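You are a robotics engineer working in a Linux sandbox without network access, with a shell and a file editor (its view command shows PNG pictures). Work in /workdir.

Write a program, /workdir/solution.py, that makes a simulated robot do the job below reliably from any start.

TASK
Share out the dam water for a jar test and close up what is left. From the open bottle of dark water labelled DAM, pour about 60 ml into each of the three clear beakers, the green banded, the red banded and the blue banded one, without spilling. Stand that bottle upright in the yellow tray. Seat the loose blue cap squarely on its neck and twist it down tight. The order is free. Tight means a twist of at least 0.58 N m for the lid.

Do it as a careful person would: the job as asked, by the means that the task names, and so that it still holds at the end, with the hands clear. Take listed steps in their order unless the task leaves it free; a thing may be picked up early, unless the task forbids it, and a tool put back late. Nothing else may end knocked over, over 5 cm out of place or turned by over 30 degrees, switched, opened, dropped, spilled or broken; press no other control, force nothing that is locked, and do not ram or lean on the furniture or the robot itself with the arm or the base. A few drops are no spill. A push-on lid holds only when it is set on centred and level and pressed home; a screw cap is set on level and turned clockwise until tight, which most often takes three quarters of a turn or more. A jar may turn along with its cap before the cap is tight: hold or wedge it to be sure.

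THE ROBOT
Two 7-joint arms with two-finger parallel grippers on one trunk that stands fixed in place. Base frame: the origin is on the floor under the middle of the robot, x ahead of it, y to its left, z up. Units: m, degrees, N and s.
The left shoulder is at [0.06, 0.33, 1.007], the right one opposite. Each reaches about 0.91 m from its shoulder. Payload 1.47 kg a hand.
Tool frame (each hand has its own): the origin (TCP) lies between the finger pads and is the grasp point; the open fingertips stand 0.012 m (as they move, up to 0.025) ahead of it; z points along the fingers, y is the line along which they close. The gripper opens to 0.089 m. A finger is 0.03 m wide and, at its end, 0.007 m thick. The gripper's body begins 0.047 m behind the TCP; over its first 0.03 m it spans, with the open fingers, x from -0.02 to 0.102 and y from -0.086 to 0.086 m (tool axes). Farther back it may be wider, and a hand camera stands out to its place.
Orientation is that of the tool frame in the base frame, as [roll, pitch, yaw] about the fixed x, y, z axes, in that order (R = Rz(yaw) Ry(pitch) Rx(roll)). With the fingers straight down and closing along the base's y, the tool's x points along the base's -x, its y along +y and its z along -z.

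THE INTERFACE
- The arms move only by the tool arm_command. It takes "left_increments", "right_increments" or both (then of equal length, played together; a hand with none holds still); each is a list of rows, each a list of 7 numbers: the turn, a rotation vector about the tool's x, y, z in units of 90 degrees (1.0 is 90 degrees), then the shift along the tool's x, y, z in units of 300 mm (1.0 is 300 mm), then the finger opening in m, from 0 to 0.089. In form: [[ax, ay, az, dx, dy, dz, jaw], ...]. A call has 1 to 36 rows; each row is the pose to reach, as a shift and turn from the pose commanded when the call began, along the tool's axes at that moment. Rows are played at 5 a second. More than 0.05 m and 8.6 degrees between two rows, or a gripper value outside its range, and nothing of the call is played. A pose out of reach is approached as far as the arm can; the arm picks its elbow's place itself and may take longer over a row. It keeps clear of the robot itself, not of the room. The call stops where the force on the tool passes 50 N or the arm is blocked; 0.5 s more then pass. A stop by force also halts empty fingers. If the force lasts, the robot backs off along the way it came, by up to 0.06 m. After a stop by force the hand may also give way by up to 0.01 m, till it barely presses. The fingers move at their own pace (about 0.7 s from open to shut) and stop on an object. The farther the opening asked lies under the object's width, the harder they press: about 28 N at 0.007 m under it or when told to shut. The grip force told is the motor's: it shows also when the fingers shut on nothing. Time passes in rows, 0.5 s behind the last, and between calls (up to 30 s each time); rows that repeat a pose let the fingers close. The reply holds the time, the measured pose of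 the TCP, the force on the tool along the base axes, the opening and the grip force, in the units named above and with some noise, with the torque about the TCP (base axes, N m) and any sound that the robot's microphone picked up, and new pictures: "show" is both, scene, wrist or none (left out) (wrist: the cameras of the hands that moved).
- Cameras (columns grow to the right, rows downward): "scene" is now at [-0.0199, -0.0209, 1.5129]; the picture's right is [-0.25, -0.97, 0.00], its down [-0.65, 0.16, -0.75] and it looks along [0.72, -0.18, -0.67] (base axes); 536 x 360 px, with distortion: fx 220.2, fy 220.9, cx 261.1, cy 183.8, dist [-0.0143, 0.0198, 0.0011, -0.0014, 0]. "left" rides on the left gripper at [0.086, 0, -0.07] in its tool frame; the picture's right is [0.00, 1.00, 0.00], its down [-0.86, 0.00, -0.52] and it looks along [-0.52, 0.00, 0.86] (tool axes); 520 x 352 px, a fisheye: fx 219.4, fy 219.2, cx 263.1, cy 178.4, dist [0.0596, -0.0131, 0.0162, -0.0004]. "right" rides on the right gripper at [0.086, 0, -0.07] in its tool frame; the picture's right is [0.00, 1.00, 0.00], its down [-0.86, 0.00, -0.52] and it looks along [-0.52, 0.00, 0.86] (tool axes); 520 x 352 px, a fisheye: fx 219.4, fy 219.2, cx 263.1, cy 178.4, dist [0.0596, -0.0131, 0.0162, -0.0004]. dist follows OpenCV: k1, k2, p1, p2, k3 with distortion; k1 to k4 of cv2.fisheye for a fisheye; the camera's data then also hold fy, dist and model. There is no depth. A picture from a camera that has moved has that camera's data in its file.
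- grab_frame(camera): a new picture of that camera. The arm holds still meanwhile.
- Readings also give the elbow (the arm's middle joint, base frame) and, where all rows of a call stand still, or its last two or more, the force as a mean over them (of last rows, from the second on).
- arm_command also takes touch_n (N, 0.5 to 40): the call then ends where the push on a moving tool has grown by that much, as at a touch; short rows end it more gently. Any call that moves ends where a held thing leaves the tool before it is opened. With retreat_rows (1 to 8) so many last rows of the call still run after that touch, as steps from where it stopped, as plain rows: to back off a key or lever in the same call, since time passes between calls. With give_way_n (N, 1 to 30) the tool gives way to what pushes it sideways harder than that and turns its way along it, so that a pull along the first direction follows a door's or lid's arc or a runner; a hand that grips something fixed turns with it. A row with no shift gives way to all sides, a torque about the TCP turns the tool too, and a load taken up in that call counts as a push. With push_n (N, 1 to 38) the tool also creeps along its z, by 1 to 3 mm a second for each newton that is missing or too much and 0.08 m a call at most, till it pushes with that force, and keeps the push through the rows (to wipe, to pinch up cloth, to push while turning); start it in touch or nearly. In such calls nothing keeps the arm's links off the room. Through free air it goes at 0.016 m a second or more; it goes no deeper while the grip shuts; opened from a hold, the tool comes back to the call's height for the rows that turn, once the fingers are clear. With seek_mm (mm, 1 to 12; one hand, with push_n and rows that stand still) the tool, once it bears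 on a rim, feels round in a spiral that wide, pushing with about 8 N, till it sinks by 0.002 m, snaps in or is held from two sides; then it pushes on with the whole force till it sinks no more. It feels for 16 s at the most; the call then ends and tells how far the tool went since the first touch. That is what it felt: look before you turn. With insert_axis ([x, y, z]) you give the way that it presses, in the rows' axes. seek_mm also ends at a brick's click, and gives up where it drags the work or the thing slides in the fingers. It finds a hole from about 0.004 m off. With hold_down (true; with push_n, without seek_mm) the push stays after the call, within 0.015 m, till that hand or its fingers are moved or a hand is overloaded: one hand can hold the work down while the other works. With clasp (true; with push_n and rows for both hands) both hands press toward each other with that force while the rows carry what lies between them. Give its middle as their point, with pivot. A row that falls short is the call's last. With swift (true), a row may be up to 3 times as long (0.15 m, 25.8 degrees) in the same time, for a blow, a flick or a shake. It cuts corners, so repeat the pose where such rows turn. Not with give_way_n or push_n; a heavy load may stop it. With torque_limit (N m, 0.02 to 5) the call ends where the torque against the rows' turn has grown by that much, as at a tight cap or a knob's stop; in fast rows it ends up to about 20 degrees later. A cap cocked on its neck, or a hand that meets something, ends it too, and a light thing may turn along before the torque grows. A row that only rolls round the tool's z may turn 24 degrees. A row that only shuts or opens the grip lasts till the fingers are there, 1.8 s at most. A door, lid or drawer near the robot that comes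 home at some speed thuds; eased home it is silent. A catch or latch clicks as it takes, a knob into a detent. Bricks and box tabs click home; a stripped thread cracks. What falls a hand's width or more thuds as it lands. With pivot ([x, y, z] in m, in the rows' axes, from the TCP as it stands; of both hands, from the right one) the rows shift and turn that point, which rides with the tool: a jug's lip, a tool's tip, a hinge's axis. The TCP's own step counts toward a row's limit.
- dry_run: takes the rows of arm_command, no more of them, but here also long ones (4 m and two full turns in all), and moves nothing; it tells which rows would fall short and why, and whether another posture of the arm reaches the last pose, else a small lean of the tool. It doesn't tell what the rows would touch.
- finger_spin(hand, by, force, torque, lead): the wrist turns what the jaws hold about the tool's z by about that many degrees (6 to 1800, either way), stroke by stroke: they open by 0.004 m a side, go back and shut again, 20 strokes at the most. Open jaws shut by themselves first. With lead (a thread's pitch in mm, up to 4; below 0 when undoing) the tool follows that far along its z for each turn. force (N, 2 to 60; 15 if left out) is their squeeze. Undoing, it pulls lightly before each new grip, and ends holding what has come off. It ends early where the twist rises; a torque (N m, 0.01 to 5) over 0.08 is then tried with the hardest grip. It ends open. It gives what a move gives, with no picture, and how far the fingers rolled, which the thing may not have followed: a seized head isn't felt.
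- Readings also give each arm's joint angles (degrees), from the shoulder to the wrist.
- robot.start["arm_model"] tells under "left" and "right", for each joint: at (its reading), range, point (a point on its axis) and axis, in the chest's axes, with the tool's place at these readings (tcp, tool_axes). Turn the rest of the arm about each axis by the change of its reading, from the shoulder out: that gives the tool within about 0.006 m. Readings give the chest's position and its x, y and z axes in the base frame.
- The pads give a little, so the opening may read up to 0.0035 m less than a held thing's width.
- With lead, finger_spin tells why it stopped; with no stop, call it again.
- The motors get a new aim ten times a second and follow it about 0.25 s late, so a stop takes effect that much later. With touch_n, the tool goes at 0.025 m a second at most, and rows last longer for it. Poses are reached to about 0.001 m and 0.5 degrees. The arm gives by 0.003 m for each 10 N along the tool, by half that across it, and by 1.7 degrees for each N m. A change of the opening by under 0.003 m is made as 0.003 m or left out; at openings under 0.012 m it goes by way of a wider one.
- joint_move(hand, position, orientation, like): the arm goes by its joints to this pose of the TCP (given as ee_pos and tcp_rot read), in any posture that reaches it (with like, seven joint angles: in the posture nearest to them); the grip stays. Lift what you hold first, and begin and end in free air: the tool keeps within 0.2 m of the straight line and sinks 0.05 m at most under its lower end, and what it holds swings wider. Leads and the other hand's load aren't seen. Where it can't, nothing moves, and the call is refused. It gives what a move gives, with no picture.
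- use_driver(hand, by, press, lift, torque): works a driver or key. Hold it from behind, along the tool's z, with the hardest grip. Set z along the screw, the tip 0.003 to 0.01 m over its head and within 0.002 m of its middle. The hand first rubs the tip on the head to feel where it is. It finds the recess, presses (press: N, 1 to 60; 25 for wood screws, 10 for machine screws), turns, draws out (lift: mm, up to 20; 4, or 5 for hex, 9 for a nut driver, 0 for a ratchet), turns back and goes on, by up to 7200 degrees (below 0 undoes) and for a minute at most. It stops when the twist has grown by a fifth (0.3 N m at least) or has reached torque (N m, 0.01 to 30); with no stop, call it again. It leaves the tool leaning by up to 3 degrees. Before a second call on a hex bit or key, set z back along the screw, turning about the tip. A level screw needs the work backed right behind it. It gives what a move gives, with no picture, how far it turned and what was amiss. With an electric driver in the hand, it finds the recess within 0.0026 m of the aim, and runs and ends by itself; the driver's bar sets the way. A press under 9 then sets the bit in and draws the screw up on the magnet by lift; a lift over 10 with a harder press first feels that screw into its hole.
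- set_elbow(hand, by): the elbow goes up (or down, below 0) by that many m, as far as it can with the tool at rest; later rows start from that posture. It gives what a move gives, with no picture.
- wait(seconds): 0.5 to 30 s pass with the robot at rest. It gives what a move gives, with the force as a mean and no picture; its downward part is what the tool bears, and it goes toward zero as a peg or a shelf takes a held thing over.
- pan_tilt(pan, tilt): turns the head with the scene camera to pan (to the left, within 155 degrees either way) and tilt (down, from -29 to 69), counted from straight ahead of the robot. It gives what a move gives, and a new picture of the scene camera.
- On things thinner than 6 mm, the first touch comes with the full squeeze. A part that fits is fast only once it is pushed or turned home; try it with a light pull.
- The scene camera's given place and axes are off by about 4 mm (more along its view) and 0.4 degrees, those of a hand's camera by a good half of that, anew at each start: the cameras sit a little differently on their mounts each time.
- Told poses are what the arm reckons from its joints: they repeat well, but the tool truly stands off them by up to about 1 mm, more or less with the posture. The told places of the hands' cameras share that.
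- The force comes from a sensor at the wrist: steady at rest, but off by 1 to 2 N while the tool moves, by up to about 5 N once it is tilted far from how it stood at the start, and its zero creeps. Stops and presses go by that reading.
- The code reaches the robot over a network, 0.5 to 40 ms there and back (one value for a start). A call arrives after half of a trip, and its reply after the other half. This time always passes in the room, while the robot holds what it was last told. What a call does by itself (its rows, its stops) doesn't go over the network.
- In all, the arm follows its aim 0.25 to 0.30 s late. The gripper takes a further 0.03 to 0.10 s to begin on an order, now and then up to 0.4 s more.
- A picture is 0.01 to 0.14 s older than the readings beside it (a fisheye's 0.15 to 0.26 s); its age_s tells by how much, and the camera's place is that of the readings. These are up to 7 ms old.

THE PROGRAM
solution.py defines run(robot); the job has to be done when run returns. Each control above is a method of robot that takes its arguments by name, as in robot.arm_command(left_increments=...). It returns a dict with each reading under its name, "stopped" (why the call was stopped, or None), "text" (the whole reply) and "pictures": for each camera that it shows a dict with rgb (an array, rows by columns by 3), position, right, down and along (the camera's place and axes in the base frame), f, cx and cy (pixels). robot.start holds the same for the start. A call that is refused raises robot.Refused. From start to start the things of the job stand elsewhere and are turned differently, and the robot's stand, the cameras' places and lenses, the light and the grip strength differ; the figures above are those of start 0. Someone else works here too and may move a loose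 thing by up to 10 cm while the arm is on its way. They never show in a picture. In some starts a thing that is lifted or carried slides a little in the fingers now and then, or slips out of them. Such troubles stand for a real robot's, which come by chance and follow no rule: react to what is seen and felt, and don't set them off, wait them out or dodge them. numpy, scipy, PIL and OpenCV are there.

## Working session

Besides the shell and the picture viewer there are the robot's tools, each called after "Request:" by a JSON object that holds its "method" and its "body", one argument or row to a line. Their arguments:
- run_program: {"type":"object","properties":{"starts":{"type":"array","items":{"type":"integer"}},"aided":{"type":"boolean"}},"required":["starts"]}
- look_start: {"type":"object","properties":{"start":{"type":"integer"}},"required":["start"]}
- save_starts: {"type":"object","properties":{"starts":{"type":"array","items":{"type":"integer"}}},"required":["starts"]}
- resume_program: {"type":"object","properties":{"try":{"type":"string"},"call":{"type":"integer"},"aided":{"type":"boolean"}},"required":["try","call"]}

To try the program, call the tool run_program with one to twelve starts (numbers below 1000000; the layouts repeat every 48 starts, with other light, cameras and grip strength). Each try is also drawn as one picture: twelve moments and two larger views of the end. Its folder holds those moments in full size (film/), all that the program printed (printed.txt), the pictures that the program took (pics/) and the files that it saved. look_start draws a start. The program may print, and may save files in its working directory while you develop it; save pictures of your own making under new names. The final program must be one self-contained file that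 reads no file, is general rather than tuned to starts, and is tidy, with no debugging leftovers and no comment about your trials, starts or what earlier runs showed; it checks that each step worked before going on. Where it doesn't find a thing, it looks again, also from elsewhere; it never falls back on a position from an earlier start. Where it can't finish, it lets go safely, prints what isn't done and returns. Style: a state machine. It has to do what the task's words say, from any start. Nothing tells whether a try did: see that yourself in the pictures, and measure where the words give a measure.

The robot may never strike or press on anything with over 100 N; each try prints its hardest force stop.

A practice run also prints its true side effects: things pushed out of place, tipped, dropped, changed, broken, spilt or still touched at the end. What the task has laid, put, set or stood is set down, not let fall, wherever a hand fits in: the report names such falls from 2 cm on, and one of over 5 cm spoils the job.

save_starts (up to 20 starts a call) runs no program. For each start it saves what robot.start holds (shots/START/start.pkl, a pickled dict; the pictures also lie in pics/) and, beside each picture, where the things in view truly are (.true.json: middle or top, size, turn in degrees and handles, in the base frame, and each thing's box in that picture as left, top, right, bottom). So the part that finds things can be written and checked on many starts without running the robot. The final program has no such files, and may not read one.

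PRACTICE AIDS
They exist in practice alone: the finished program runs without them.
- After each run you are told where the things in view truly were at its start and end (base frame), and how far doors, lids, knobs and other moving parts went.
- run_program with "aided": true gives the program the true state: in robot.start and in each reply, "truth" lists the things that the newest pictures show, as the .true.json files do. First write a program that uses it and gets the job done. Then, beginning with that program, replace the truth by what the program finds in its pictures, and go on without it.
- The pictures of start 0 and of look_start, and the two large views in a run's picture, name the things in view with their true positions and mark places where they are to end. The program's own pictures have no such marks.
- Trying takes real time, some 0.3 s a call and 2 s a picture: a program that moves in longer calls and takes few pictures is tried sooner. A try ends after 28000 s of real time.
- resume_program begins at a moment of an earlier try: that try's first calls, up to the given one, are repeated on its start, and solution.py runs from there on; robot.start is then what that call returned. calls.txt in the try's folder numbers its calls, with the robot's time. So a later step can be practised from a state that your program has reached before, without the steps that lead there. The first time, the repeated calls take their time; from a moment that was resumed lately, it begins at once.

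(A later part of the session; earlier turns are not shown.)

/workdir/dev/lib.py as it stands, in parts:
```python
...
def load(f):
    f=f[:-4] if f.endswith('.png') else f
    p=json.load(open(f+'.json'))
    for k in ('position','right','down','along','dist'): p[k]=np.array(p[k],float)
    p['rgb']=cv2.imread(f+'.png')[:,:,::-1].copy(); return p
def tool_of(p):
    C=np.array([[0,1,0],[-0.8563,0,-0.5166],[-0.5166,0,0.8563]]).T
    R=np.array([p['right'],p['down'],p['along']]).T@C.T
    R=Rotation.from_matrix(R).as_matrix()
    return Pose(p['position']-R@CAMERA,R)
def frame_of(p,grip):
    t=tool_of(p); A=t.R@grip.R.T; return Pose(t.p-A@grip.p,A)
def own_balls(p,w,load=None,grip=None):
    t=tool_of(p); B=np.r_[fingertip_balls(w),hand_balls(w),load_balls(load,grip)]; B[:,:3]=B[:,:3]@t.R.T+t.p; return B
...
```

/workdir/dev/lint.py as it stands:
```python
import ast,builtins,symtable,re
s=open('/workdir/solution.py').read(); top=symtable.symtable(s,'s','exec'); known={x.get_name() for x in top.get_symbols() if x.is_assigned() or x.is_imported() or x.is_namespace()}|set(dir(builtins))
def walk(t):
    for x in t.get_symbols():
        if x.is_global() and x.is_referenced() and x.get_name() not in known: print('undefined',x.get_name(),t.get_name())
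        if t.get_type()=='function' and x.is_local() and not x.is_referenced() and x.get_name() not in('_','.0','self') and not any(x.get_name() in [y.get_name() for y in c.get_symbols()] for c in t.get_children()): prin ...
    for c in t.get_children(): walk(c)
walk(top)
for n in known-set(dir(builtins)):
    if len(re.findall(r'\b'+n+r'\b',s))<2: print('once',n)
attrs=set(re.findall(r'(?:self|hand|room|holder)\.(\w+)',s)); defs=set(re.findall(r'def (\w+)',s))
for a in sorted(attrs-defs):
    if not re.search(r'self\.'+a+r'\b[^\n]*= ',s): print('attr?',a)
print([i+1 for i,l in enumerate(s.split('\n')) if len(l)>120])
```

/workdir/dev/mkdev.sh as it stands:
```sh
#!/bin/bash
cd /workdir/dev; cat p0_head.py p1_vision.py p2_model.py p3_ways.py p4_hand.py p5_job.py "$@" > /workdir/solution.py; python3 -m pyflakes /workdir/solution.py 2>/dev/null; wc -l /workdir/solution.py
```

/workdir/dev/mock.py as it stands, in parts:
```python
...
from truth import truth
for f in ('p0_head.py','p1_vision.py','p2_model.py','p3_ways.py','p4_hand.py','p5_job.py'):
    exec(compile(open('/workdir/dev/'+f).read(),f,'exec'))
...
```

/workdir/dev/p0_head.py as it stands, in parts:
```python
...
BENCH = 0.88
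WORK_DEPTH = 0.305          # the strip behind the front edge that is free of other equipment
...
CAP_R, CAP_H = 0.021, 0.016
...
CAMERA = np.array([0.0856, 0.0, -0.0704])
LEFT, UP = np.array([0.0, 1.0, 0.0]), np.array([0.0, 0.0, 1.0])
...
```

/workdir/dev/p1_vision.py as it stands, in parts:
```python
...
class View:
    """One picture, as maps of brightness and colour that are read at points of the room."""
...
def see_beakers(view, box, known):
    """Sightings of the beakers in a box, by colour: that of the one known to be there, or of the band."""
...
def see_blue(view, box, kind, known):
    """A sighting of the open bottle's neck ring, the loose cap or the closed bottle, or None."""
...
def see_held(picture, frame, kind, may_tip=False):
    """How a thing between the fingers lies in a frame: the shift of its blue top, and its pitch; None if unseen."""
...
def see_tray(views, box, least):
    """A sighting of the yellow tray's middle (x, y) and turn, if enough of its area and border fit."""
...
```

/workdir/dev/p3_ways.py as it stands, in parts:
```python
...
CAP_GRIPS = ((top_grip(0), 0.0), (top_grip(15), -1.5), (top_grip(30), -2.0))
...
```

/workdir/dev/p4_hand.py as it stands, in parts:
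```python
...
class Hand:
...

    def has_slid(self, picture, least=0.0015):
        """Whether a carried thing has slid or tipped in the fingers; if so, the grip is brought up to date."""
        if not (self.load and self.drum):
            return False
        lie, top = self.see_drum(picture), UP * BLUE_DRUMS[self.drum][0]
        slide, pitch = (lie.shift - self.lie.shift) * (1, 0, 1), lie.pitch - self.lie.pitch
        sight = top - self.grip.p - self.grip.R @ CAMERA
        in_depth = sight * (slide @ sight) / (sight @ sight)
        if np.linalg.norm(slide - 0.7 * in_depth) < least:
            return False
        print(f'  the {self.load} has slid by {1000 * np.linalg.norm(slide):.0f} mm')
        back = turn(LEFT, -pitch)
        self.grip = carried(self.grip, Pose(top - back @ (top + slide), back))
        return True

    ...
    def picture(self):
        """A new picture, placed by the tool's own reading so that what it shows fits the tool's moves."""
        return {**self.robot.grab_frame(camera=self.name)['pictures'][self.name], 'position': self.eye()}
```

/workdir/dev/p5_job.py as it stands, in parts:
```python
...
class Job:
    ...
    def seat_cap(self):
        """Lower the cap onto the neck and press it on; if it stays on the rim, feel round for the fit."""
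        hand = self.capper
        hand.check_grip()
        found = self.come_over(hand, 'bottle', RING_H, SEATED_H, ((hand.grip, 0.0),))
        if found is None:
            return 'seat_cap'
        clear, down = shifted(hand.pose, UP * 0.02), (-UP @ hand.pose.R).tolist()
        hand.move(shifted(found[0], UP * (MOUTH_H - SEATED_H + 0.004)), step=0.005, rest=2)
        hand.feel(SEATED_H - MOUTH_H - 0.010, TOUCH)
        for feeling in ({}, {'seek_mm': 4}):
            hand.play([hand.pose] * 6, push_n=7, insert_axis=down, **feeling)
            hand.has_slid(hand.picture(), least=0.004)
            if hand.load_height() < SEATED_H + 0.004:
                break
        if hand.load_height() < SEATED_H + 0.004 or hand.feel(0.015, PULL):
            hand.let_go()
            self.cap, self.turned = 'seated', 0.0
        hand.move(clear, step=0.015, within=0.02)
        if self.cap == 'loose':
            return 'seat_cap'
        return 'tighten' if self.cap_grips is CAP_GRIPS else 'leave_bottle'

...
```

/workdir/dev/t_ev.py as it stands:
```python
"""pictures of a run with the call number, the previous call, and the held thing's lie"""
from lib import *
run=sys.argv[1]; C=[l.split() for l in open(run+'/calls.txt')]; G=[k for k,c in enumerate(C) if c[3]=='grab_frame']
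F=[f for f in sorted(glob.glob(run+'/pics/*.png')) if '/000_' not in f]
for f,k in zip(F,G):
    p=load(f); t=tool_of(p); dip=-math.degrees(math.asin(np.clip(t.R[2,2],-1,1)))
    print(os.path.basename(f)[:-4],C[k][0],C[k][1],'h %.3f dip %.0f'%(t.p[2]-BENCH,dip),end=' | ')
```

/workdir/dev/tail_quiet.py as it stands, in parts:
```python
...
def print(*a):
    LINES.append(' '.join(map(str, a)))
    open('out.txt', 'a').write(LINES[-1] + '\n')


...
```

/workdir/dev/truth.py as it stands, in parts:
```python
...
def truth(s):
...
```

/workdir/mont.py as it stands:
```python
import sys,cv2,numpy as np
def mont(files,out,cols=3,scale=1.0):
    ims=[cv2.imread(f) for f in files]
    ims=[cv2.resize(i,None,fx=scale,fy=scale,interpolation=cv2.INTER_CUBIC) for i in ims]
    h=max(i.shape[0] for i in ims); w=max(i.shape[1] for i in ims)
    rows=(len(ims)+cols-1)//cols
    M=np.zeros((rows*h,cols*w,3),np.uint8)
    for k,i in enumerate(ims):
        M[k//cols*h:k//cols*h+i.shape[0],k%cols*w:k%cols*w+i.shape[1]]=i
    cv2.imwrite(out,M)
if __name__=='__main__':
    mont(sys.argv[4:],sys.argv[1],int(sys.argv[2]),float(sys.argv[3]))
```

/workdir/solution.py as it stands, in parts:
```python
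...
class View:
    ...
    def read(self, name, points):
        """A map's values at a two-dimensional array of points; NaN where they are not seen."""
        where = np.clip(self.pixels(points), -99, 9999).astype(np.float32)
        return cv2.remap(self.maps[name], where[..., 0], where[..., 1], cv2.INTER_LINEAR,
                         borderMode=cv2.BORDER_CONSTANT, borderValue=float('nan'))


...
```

View /tmp/m.png

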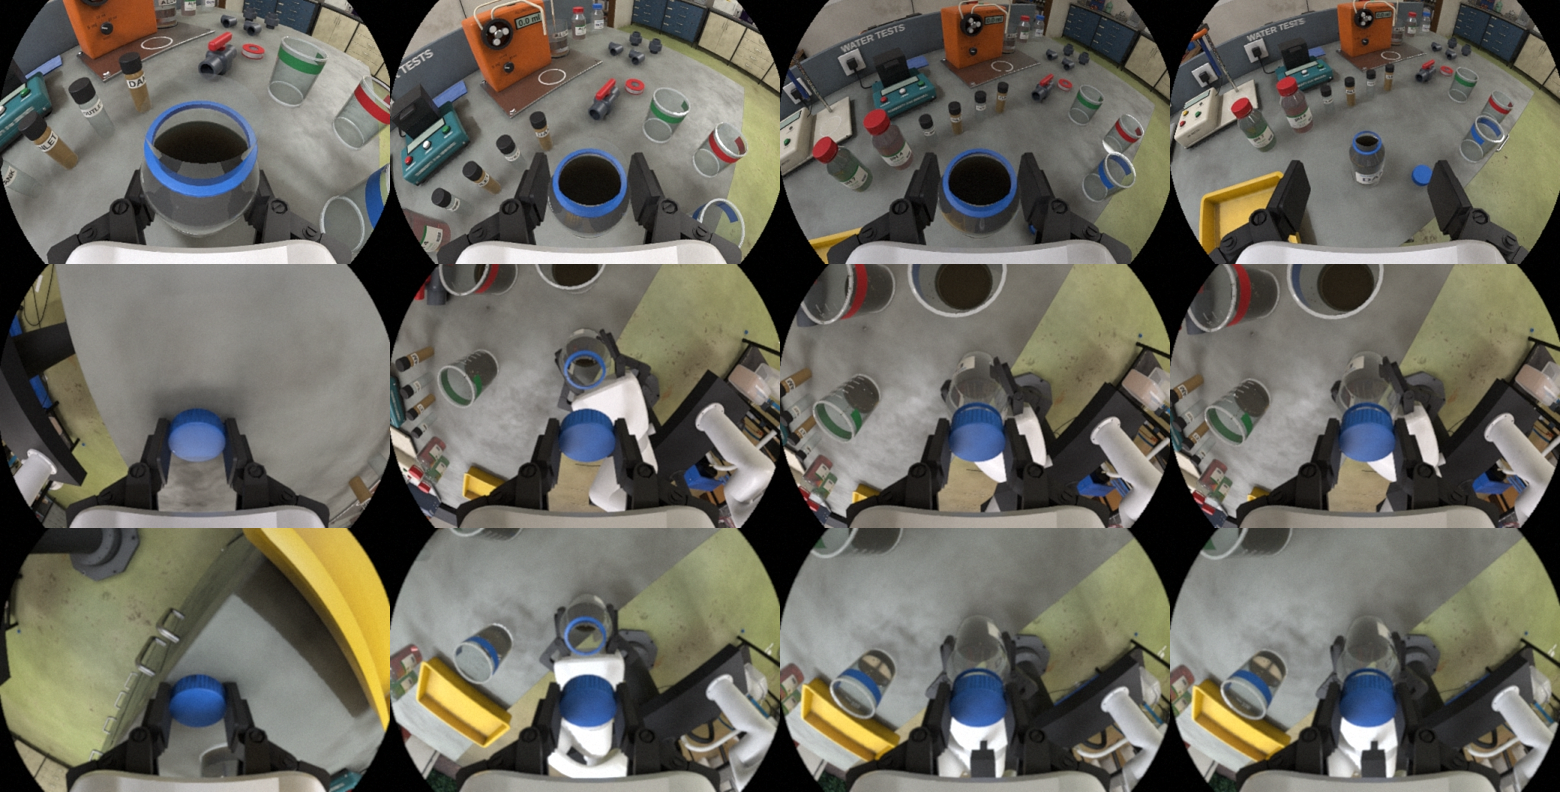

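```bash
cd /workdir/dev; cat > t_seat.py <<'EOF'
"""cap lie at the seating pictures against the last free look: along and across the line of sight"""
from lib import *
for run in sys.argv[1:]:
    F=[f for f in sorted(glob.glob(run+'/pics/*.png')) if '/000_' not in f]; last=None; out=[]
    for f in F:
        p=load(f); t=tool_of(p); h=t.p[2]-BENCH
        if t.R[2,2]>-.8: continue
        dip=-math.degrees(math.asin(np.clip(t.R[2,2],-1,1))); g=CAP_GRIPS[0][0]
        if h<.04 or .13<h<.21:
            lie=see_held(p,frame_of(p,g),'cap')
            if lie is None: continue
            if h<.04: last=lie; continue
            if last is None: continue
            s=(lie.shift-last.shift)*(1,0,1); u=UP*CAP_H-g.p-g.R@CAMERA; u/=np.linalg.norm(u); a=np.cross(LEFT,u)
            if h>.17: last=lie
            out.append('%s d%+.1f a%+.1f'%('free' if h>.17 else 'SEAT h%.1f'%(h*1e3),s@u*1e3,s@a*1e3))
    print(run[-4:],' | '.join(out),flush=True)
EOF
(python3 t_seat.py ../runs/025_start* ../runs/026_start20[4]* > /tmp/a1.txt 2>&1 & python3 t_seat.py ../runs/026_start20[56]* ../runs/028_start* > /tmp/a2.txt 2>&1; wait); cat /tmp/a1.txt /tmp/a2.txt; python3 t_ev.py ../runs/028_start3028 | tr '|' '\n' | tail -26
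```

```text
2021 free d+0.4 a+0.0 | free d+0.4 a+0.1 | SEAT h148.6 d+1.9 a-5.6
2024 free d-0.3 a+0.1 | free d+0.4 a-0.1 | SEAT h149.7 d+1.5 a-0.0
2026 free d+0.0 a+0.1 | free d+0.2 a-0.1 | SEAT h149.0 d+0.9 a+0.2
2030 free d+0.1 a+0.0 | free d+0.6 a-0.0 | SEAT h148.8 d-15.0 a-0.9
2031 free d-1.9 a+2.0 | free d+0.2 a+0.1 | SEAT h146.6 d+0.6 a+0.0
2032 free d-0.3 a+0.2 | free d+0.1 a+0.0 | free d+0.6 a-0.0 | SEAT h148.8 d+0.3 a+0.0
2033 free d-0.0 a+0.1 | free d-0.1 a-0.0 | SEAT h157.8 d-0.0 a+0.0 | SEAT h148.7 d+0.3 a+0.1
2034 free d-1.3 a+0.2 | free d+0.3 a-0.2 | SEAT h158.1 d+0.1 a+0.1 | SEAT h148.6 d+0.3 a+0.1
2035 free d+0.3 a-0.0 | free d-0.2 a-0.0 | SEAT h150.0 d+0.9 a+0.2
2036 free d+1.2 a+1.8 | free d+0.5 a+0.4 | SEAT h146.7 d-0.9 a+0.1
2037 free d-0.0 a+0.3 | free d+0.2 a-0.1 | SEAT h148.7 d+0.6 a+0.1
2039 free d-0.3 a+0.1 | free d+0.5 a-0.1 | SEAT h148.3 d-1.5 a-0.3
2042 free d+0.2 a+0.6 | free d+0.1 a-0.0 | SEAT h148.1 d+0.6 a+0.1
2044 free d-0.2 a+0.1 | free d+0.4 a-0.2 | SEAT h157.8 d-0.2 a+0.1 | SEAT h148.9 d+0.6 a+0.2
2045 free d+0.1 a-0.0 | free d+0.2 a+0.0 | SEAT h149.4 d-0.1 a+0.0
2046 free d+0.2 a+0.3 | free d-0.2 a-0.2 | SEAT h149.1 d+1.3 a+0.3
2047 free d-0.5 a+0.0 | free d+0.5 a+0.0 | SEAT h148.9 d+0.1 a+0.1
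2050 free d-0.4 a+0.0 | free d+0.0 a-0.0 | SEAT h149.0 d+0.8 a+0.1
2051 
2053 free d+0.0 a+0.2 | free d-0.1 a+0.1 | SEAT h148.6 d+0.9 a-0.2
2056 free d-8.7 a+2.4 | free d+8.4 a-2.7 | SEAT h154.2 d+0.7 a+0.4
2058 free d+0.0 a+0.1 | free d-0.0 a+0.0 | SEAT h148.8 d+0.4 a-0.1
2060 free d+0.3 a+0.1 | free d+0.1 a-0.0 | SEAT h148.9 d+0.4 a+0.0
2063 free d-2.5 a+2.3 | free d-0.4 a+0.1 | SEAT h145.7 d+0.6 a+0.1
3024 free d+0.1 a-0.0 | free d-0.4 a+0.0 | SEAT h148.8 d+0.9 a+0.2
3025 free d-0.2 a+0.2 | free d+1.6 a+0.1 | SEAT h149.6 d-13.9 a-1.8 | SEAT h149.7 d-14.3 a-1.8
3026 free d-2.9 a+4.5 | free d-1.4 a+2.2 | SEAT h139.1 d-0.9 a+0.2
3027 free d+0.2 a+0.5 | free d+0.3 a-0.0 | SEAT h148.9 d+0.3 a+0.1
3028 free d+0.6 a+0.8 | free d+0.1 a-0.0 | free d+0.7 a-0.1 | SEAT h147.9 d-1.9 a-0.4
3029 free d-4.8 a+4.8 | free d+0.8 a-0.1 | SEAT h142.1 d+0.2 a+0.2
3030 free d-0.5 a-0.0 | free d+2.7 a+0.1 | SEAT h150.0 d-1.6 a+0.1 | SEAT h149.9 d-1.3 a+0.0
3031 free d-9.1 a+3.4 | free d-0.6 a-0.4 | SEAT h152.6 d-10.1 a-0.5
3032 free d-8.3 a+2.0 | free d-1.9 a-0.3 | SEAT h152.5 d-7.8 a-0.3
3033 free d+0.2 a+0.3 | free d-0.1 a-0.0 | SEAT h149.4 d+1.0 a+0.1
3034 free d-0.0 a+0.0 | free d+0.1 a-0.1 | SEAT h148.7 d+1.0 a+0.1
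3059 free d-1.0 a+1.6 | free d+0.3 a-0.0 | SEAT h147.2 d+0.4 a+0.2
 124_left 102 161.4 h 0.210 dip 90 
 128_left 106 165.2 h 0.100 dip 90 
 131_left 108 169.0 h 0.101 dip 90 
 135_left 112 174.2 h 0.026 dip 90 
 140_right 116 185.2 h 0.210 dip 5 
 143_right 119 186.8 h 0.211 dip 5 
 145_right 121 188.8 h 0.077 dip 5 
 148_right 123 190.9 h 0.048 dip 5 
 152_left 127 197.0 h 0.200 dip 89 
 156_left 131 200.1 h 0.200 dip 90 
 159_left 133 204.0 h 0.201 dip 90 
 164_left 138 210.9 h 0.148 dip 90 
 170_left 143 217.2 h 0.223 dip 90 
 172_left 145 221.0 h 0.224 dip 90 
 198_left 167 293.9 h 0.210 dip 22 
 202_left 171 297.0 h 0.210 dip 22 
 204_left 173 299.0 h 0.091 dip 22 
 206_left 175 301.3 h 0.061 dip 22 
 208_left 177 303.2 h 0.062 dip 22 
 210_left 179 305.4 h 0.167 dip 22 
 213_left 182 308.8 h 0.167 dip 22 
 217_left 185 310.2 h 0.168 dip 23 
 222_left 190 322.2 h 0.210 dip 23 
 226_right 193 327.6 h 0.300 dip 35 
 227_left 194 327.7 h 0.299 dip 35 
 
```

```bash
cd /workdir/dev; cat > t_x.py <<'EOF'
from lib import *
s=3028; E=json.load(open('edges.json'))[str(s%48)]; edge=E['edge']; box=(edge,edge+WORK_DEPTH,-.8,.8); T={k:np.array(v) for k,v in truth(s%48).items()}
print(T); del T['bottle']
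for n in ('124_left','128_left','131_left','140_right','143_right','145_right','148_right','152_left','156_left','159_left'):
    p=load('../runs/028_start3028/pics/'+n); v=View(p,own_balls(p,*((.04,'cap',CAP_GRIPS[0][0]) if n>'150' else (.0887,))))
    seen=see_beakers(v,box,T); seen['bottle']=see_blue(v,box,'bottle',T); seen['tray']=see_tray([v],box,.62)
    print(n,tool_of(p).p,{k:(x.place.round(3).tolist(),round(float(x.worth),1)) for k,x in seen.items() if x})
EOF
python3 t_x.py; cd ..; A=runs/028_start3028/pics; python3 mont.py /tmp/m.png 2 1.1 $A/145_right.png $A/148_right.png $A/152_left.png $A/156_left.png
```

```text
{'bottle': array([ 0.758, -0.115]), 'green': array([ 0.751, -0.215]), 'red': array([ 0.774, -0.378]), 'blue': array([ 0.648, -0.404]), 'tray': array([  0.695,   0.318, -55.   ]), 'cap': array([0.63 , 0.019])}
124_left [0.5691 0.0338 1.0898] {'green': ([0.749, -0.206], 1.8), 'bottle': ([0.599, 0.127], 5.7)}
128_left [0.6086 0.01   0.9803] {'bottle': ([0.602, 0.124], 3.2)}
131_left [0.6186 0.0439 0.9812] {}
140_right [0.5397 0.0409 1.0896] {'bottle': ([0.596, 0.127], 4.0), 'tray': ([0.7, 0.33, 124.0], 1.5)}
143_right [0.5171 0.0603 1.0906] {'bottle': ([0.596, 0.13], 4.0), 'tray': ([0.7, 0.335, 124.0], 1.4)}
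145_right [0.5411 0.0831 0.9574] {'bottle': ([0.601, 0.132], 4.6)}
148_right [0.5924 0.1258 0.9279] {}
152_left [0.5809 0.1487 1.0805] {'bottle': ([0.598, 0.13], 6.0), 'tray': ([0.695, 0.32, 124.0], 2.4)}
156_left [0.5779 0.1448 1.0803] {'bottle': ([0.598, 0.13], 6.0), 'tray': ([0.695, 0.32, 124.0], 2.3)}
159_left [0.5832 0.1095 1.0813] {'green': ([0.748, -0.201], 1.4), 'bottle': ([0.597, 0.132], 5.9)}
```

View /tmp/m.png

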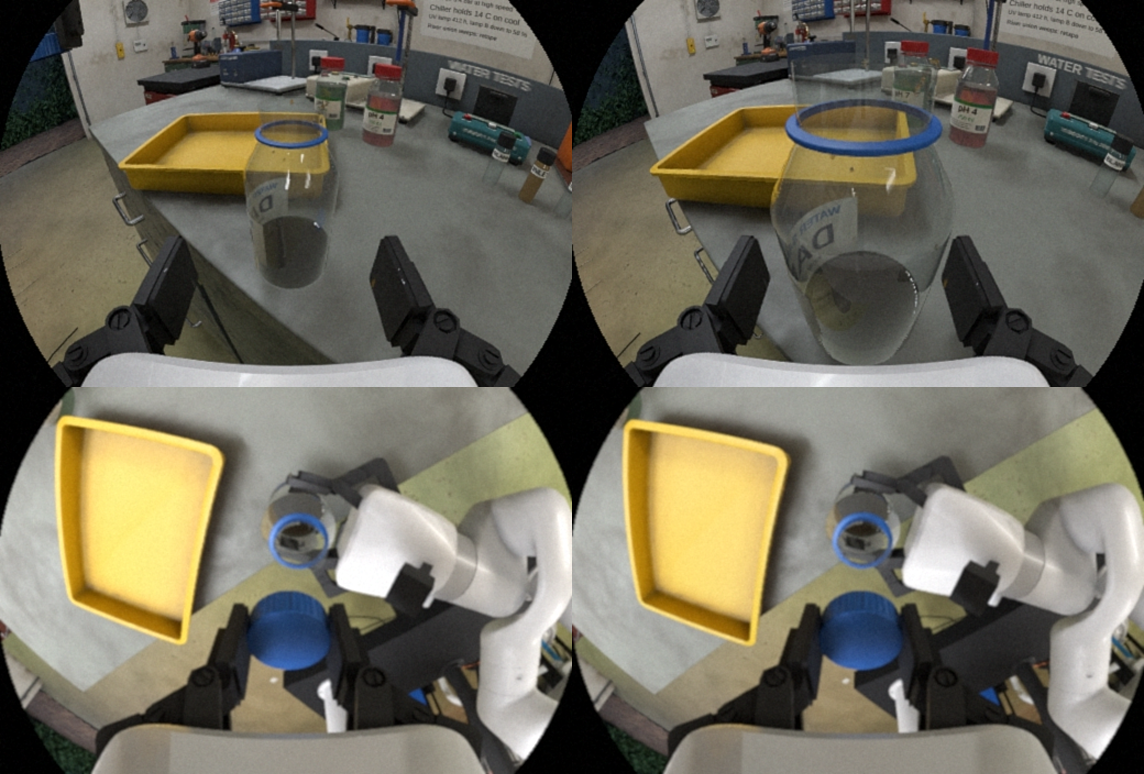

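```bash
cd /workdir/dev; python3 - <<'EOF'
def sub(f,a,b):
    s=open(f).read(); assert s.count(a)==1,(f,a,s.count(a)); open(f,'w').write(s.replace(a,b))
sub('p4_hand.py','''    def has_slid(self, picture, least=0.0015):
        """Whether a carried thing has slid or tipped in the fingers; if so, the grip is brought up to date."""
''','''    def has_slid(self, picture, least=0.0015, depth_share=0.3):
        """Whether a carried thing has slid or tipped in the fingers; if so, the grip is brought up to date.

        The camera judges distance less well than direction, so only a share of a shift in depth counts.
        """
''')
sub('p4_hand.py',"slide - 0.7 * in_depth","slide - (1 - depth_share) * in_depth")
sub('p5_job.py',"hand.has_slid(hand.picture(), least=0.004)\n","hand.has_slid(hand.picture(), least=0.003, depth_share=0.0)     # cap and neck ring merge in the picture\n")
EOF
./mkdev.sh; python3 lint.py | grep -v unused; python3 mock.py 11 12; cp ../solution.py clean_v4.py; diff clean_v3.py clean_v4.py
```

```text
1574 /workdir/solution.py
attr? DRUMS
attr? WIDTHS
[]
11 Done. takes 3 rec 0 cap left sim 327 cpu 11 worst [(-3.6, 'bottle', 'right'), (-2.4, 'cap', 'left')]
12 Done. takes 2 rec 0 cap right sim 295 cpu 6 worst [(-4.1, 'bottle', 'right'), (-3.0, 'bottle', 'left')]
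933,934c933,937
<     def has_slid(self, picture, least=0.0015):
<         """Whether a carried thing has slid or tipped in the fingers; if so, the grip is brought up to date."""
---
>     def has_slid(self, picture, least=0.0015, depth_share=0.3):
>         """Whether a carried thing has slid or tipped in the fingers; if so, the grip is brought up to date.
> 
>         The camera judges distance less well than direction, so only a share of a shift in depth counts.
>         """
941c944
<         if np.linalg.norm(slide - 0.7 * in_depth) < least:
---
>         if np.linalg.norm(slide - (1 - depth_share) * in_depth) < least:
1484c1487
<             hand.has_slid(hand.picture(), least=0.004)
---
>             hand.has_slid(hand.picture(), least=0.003, depth_share=0.0)     # cap and neck ring merge in the picture
```

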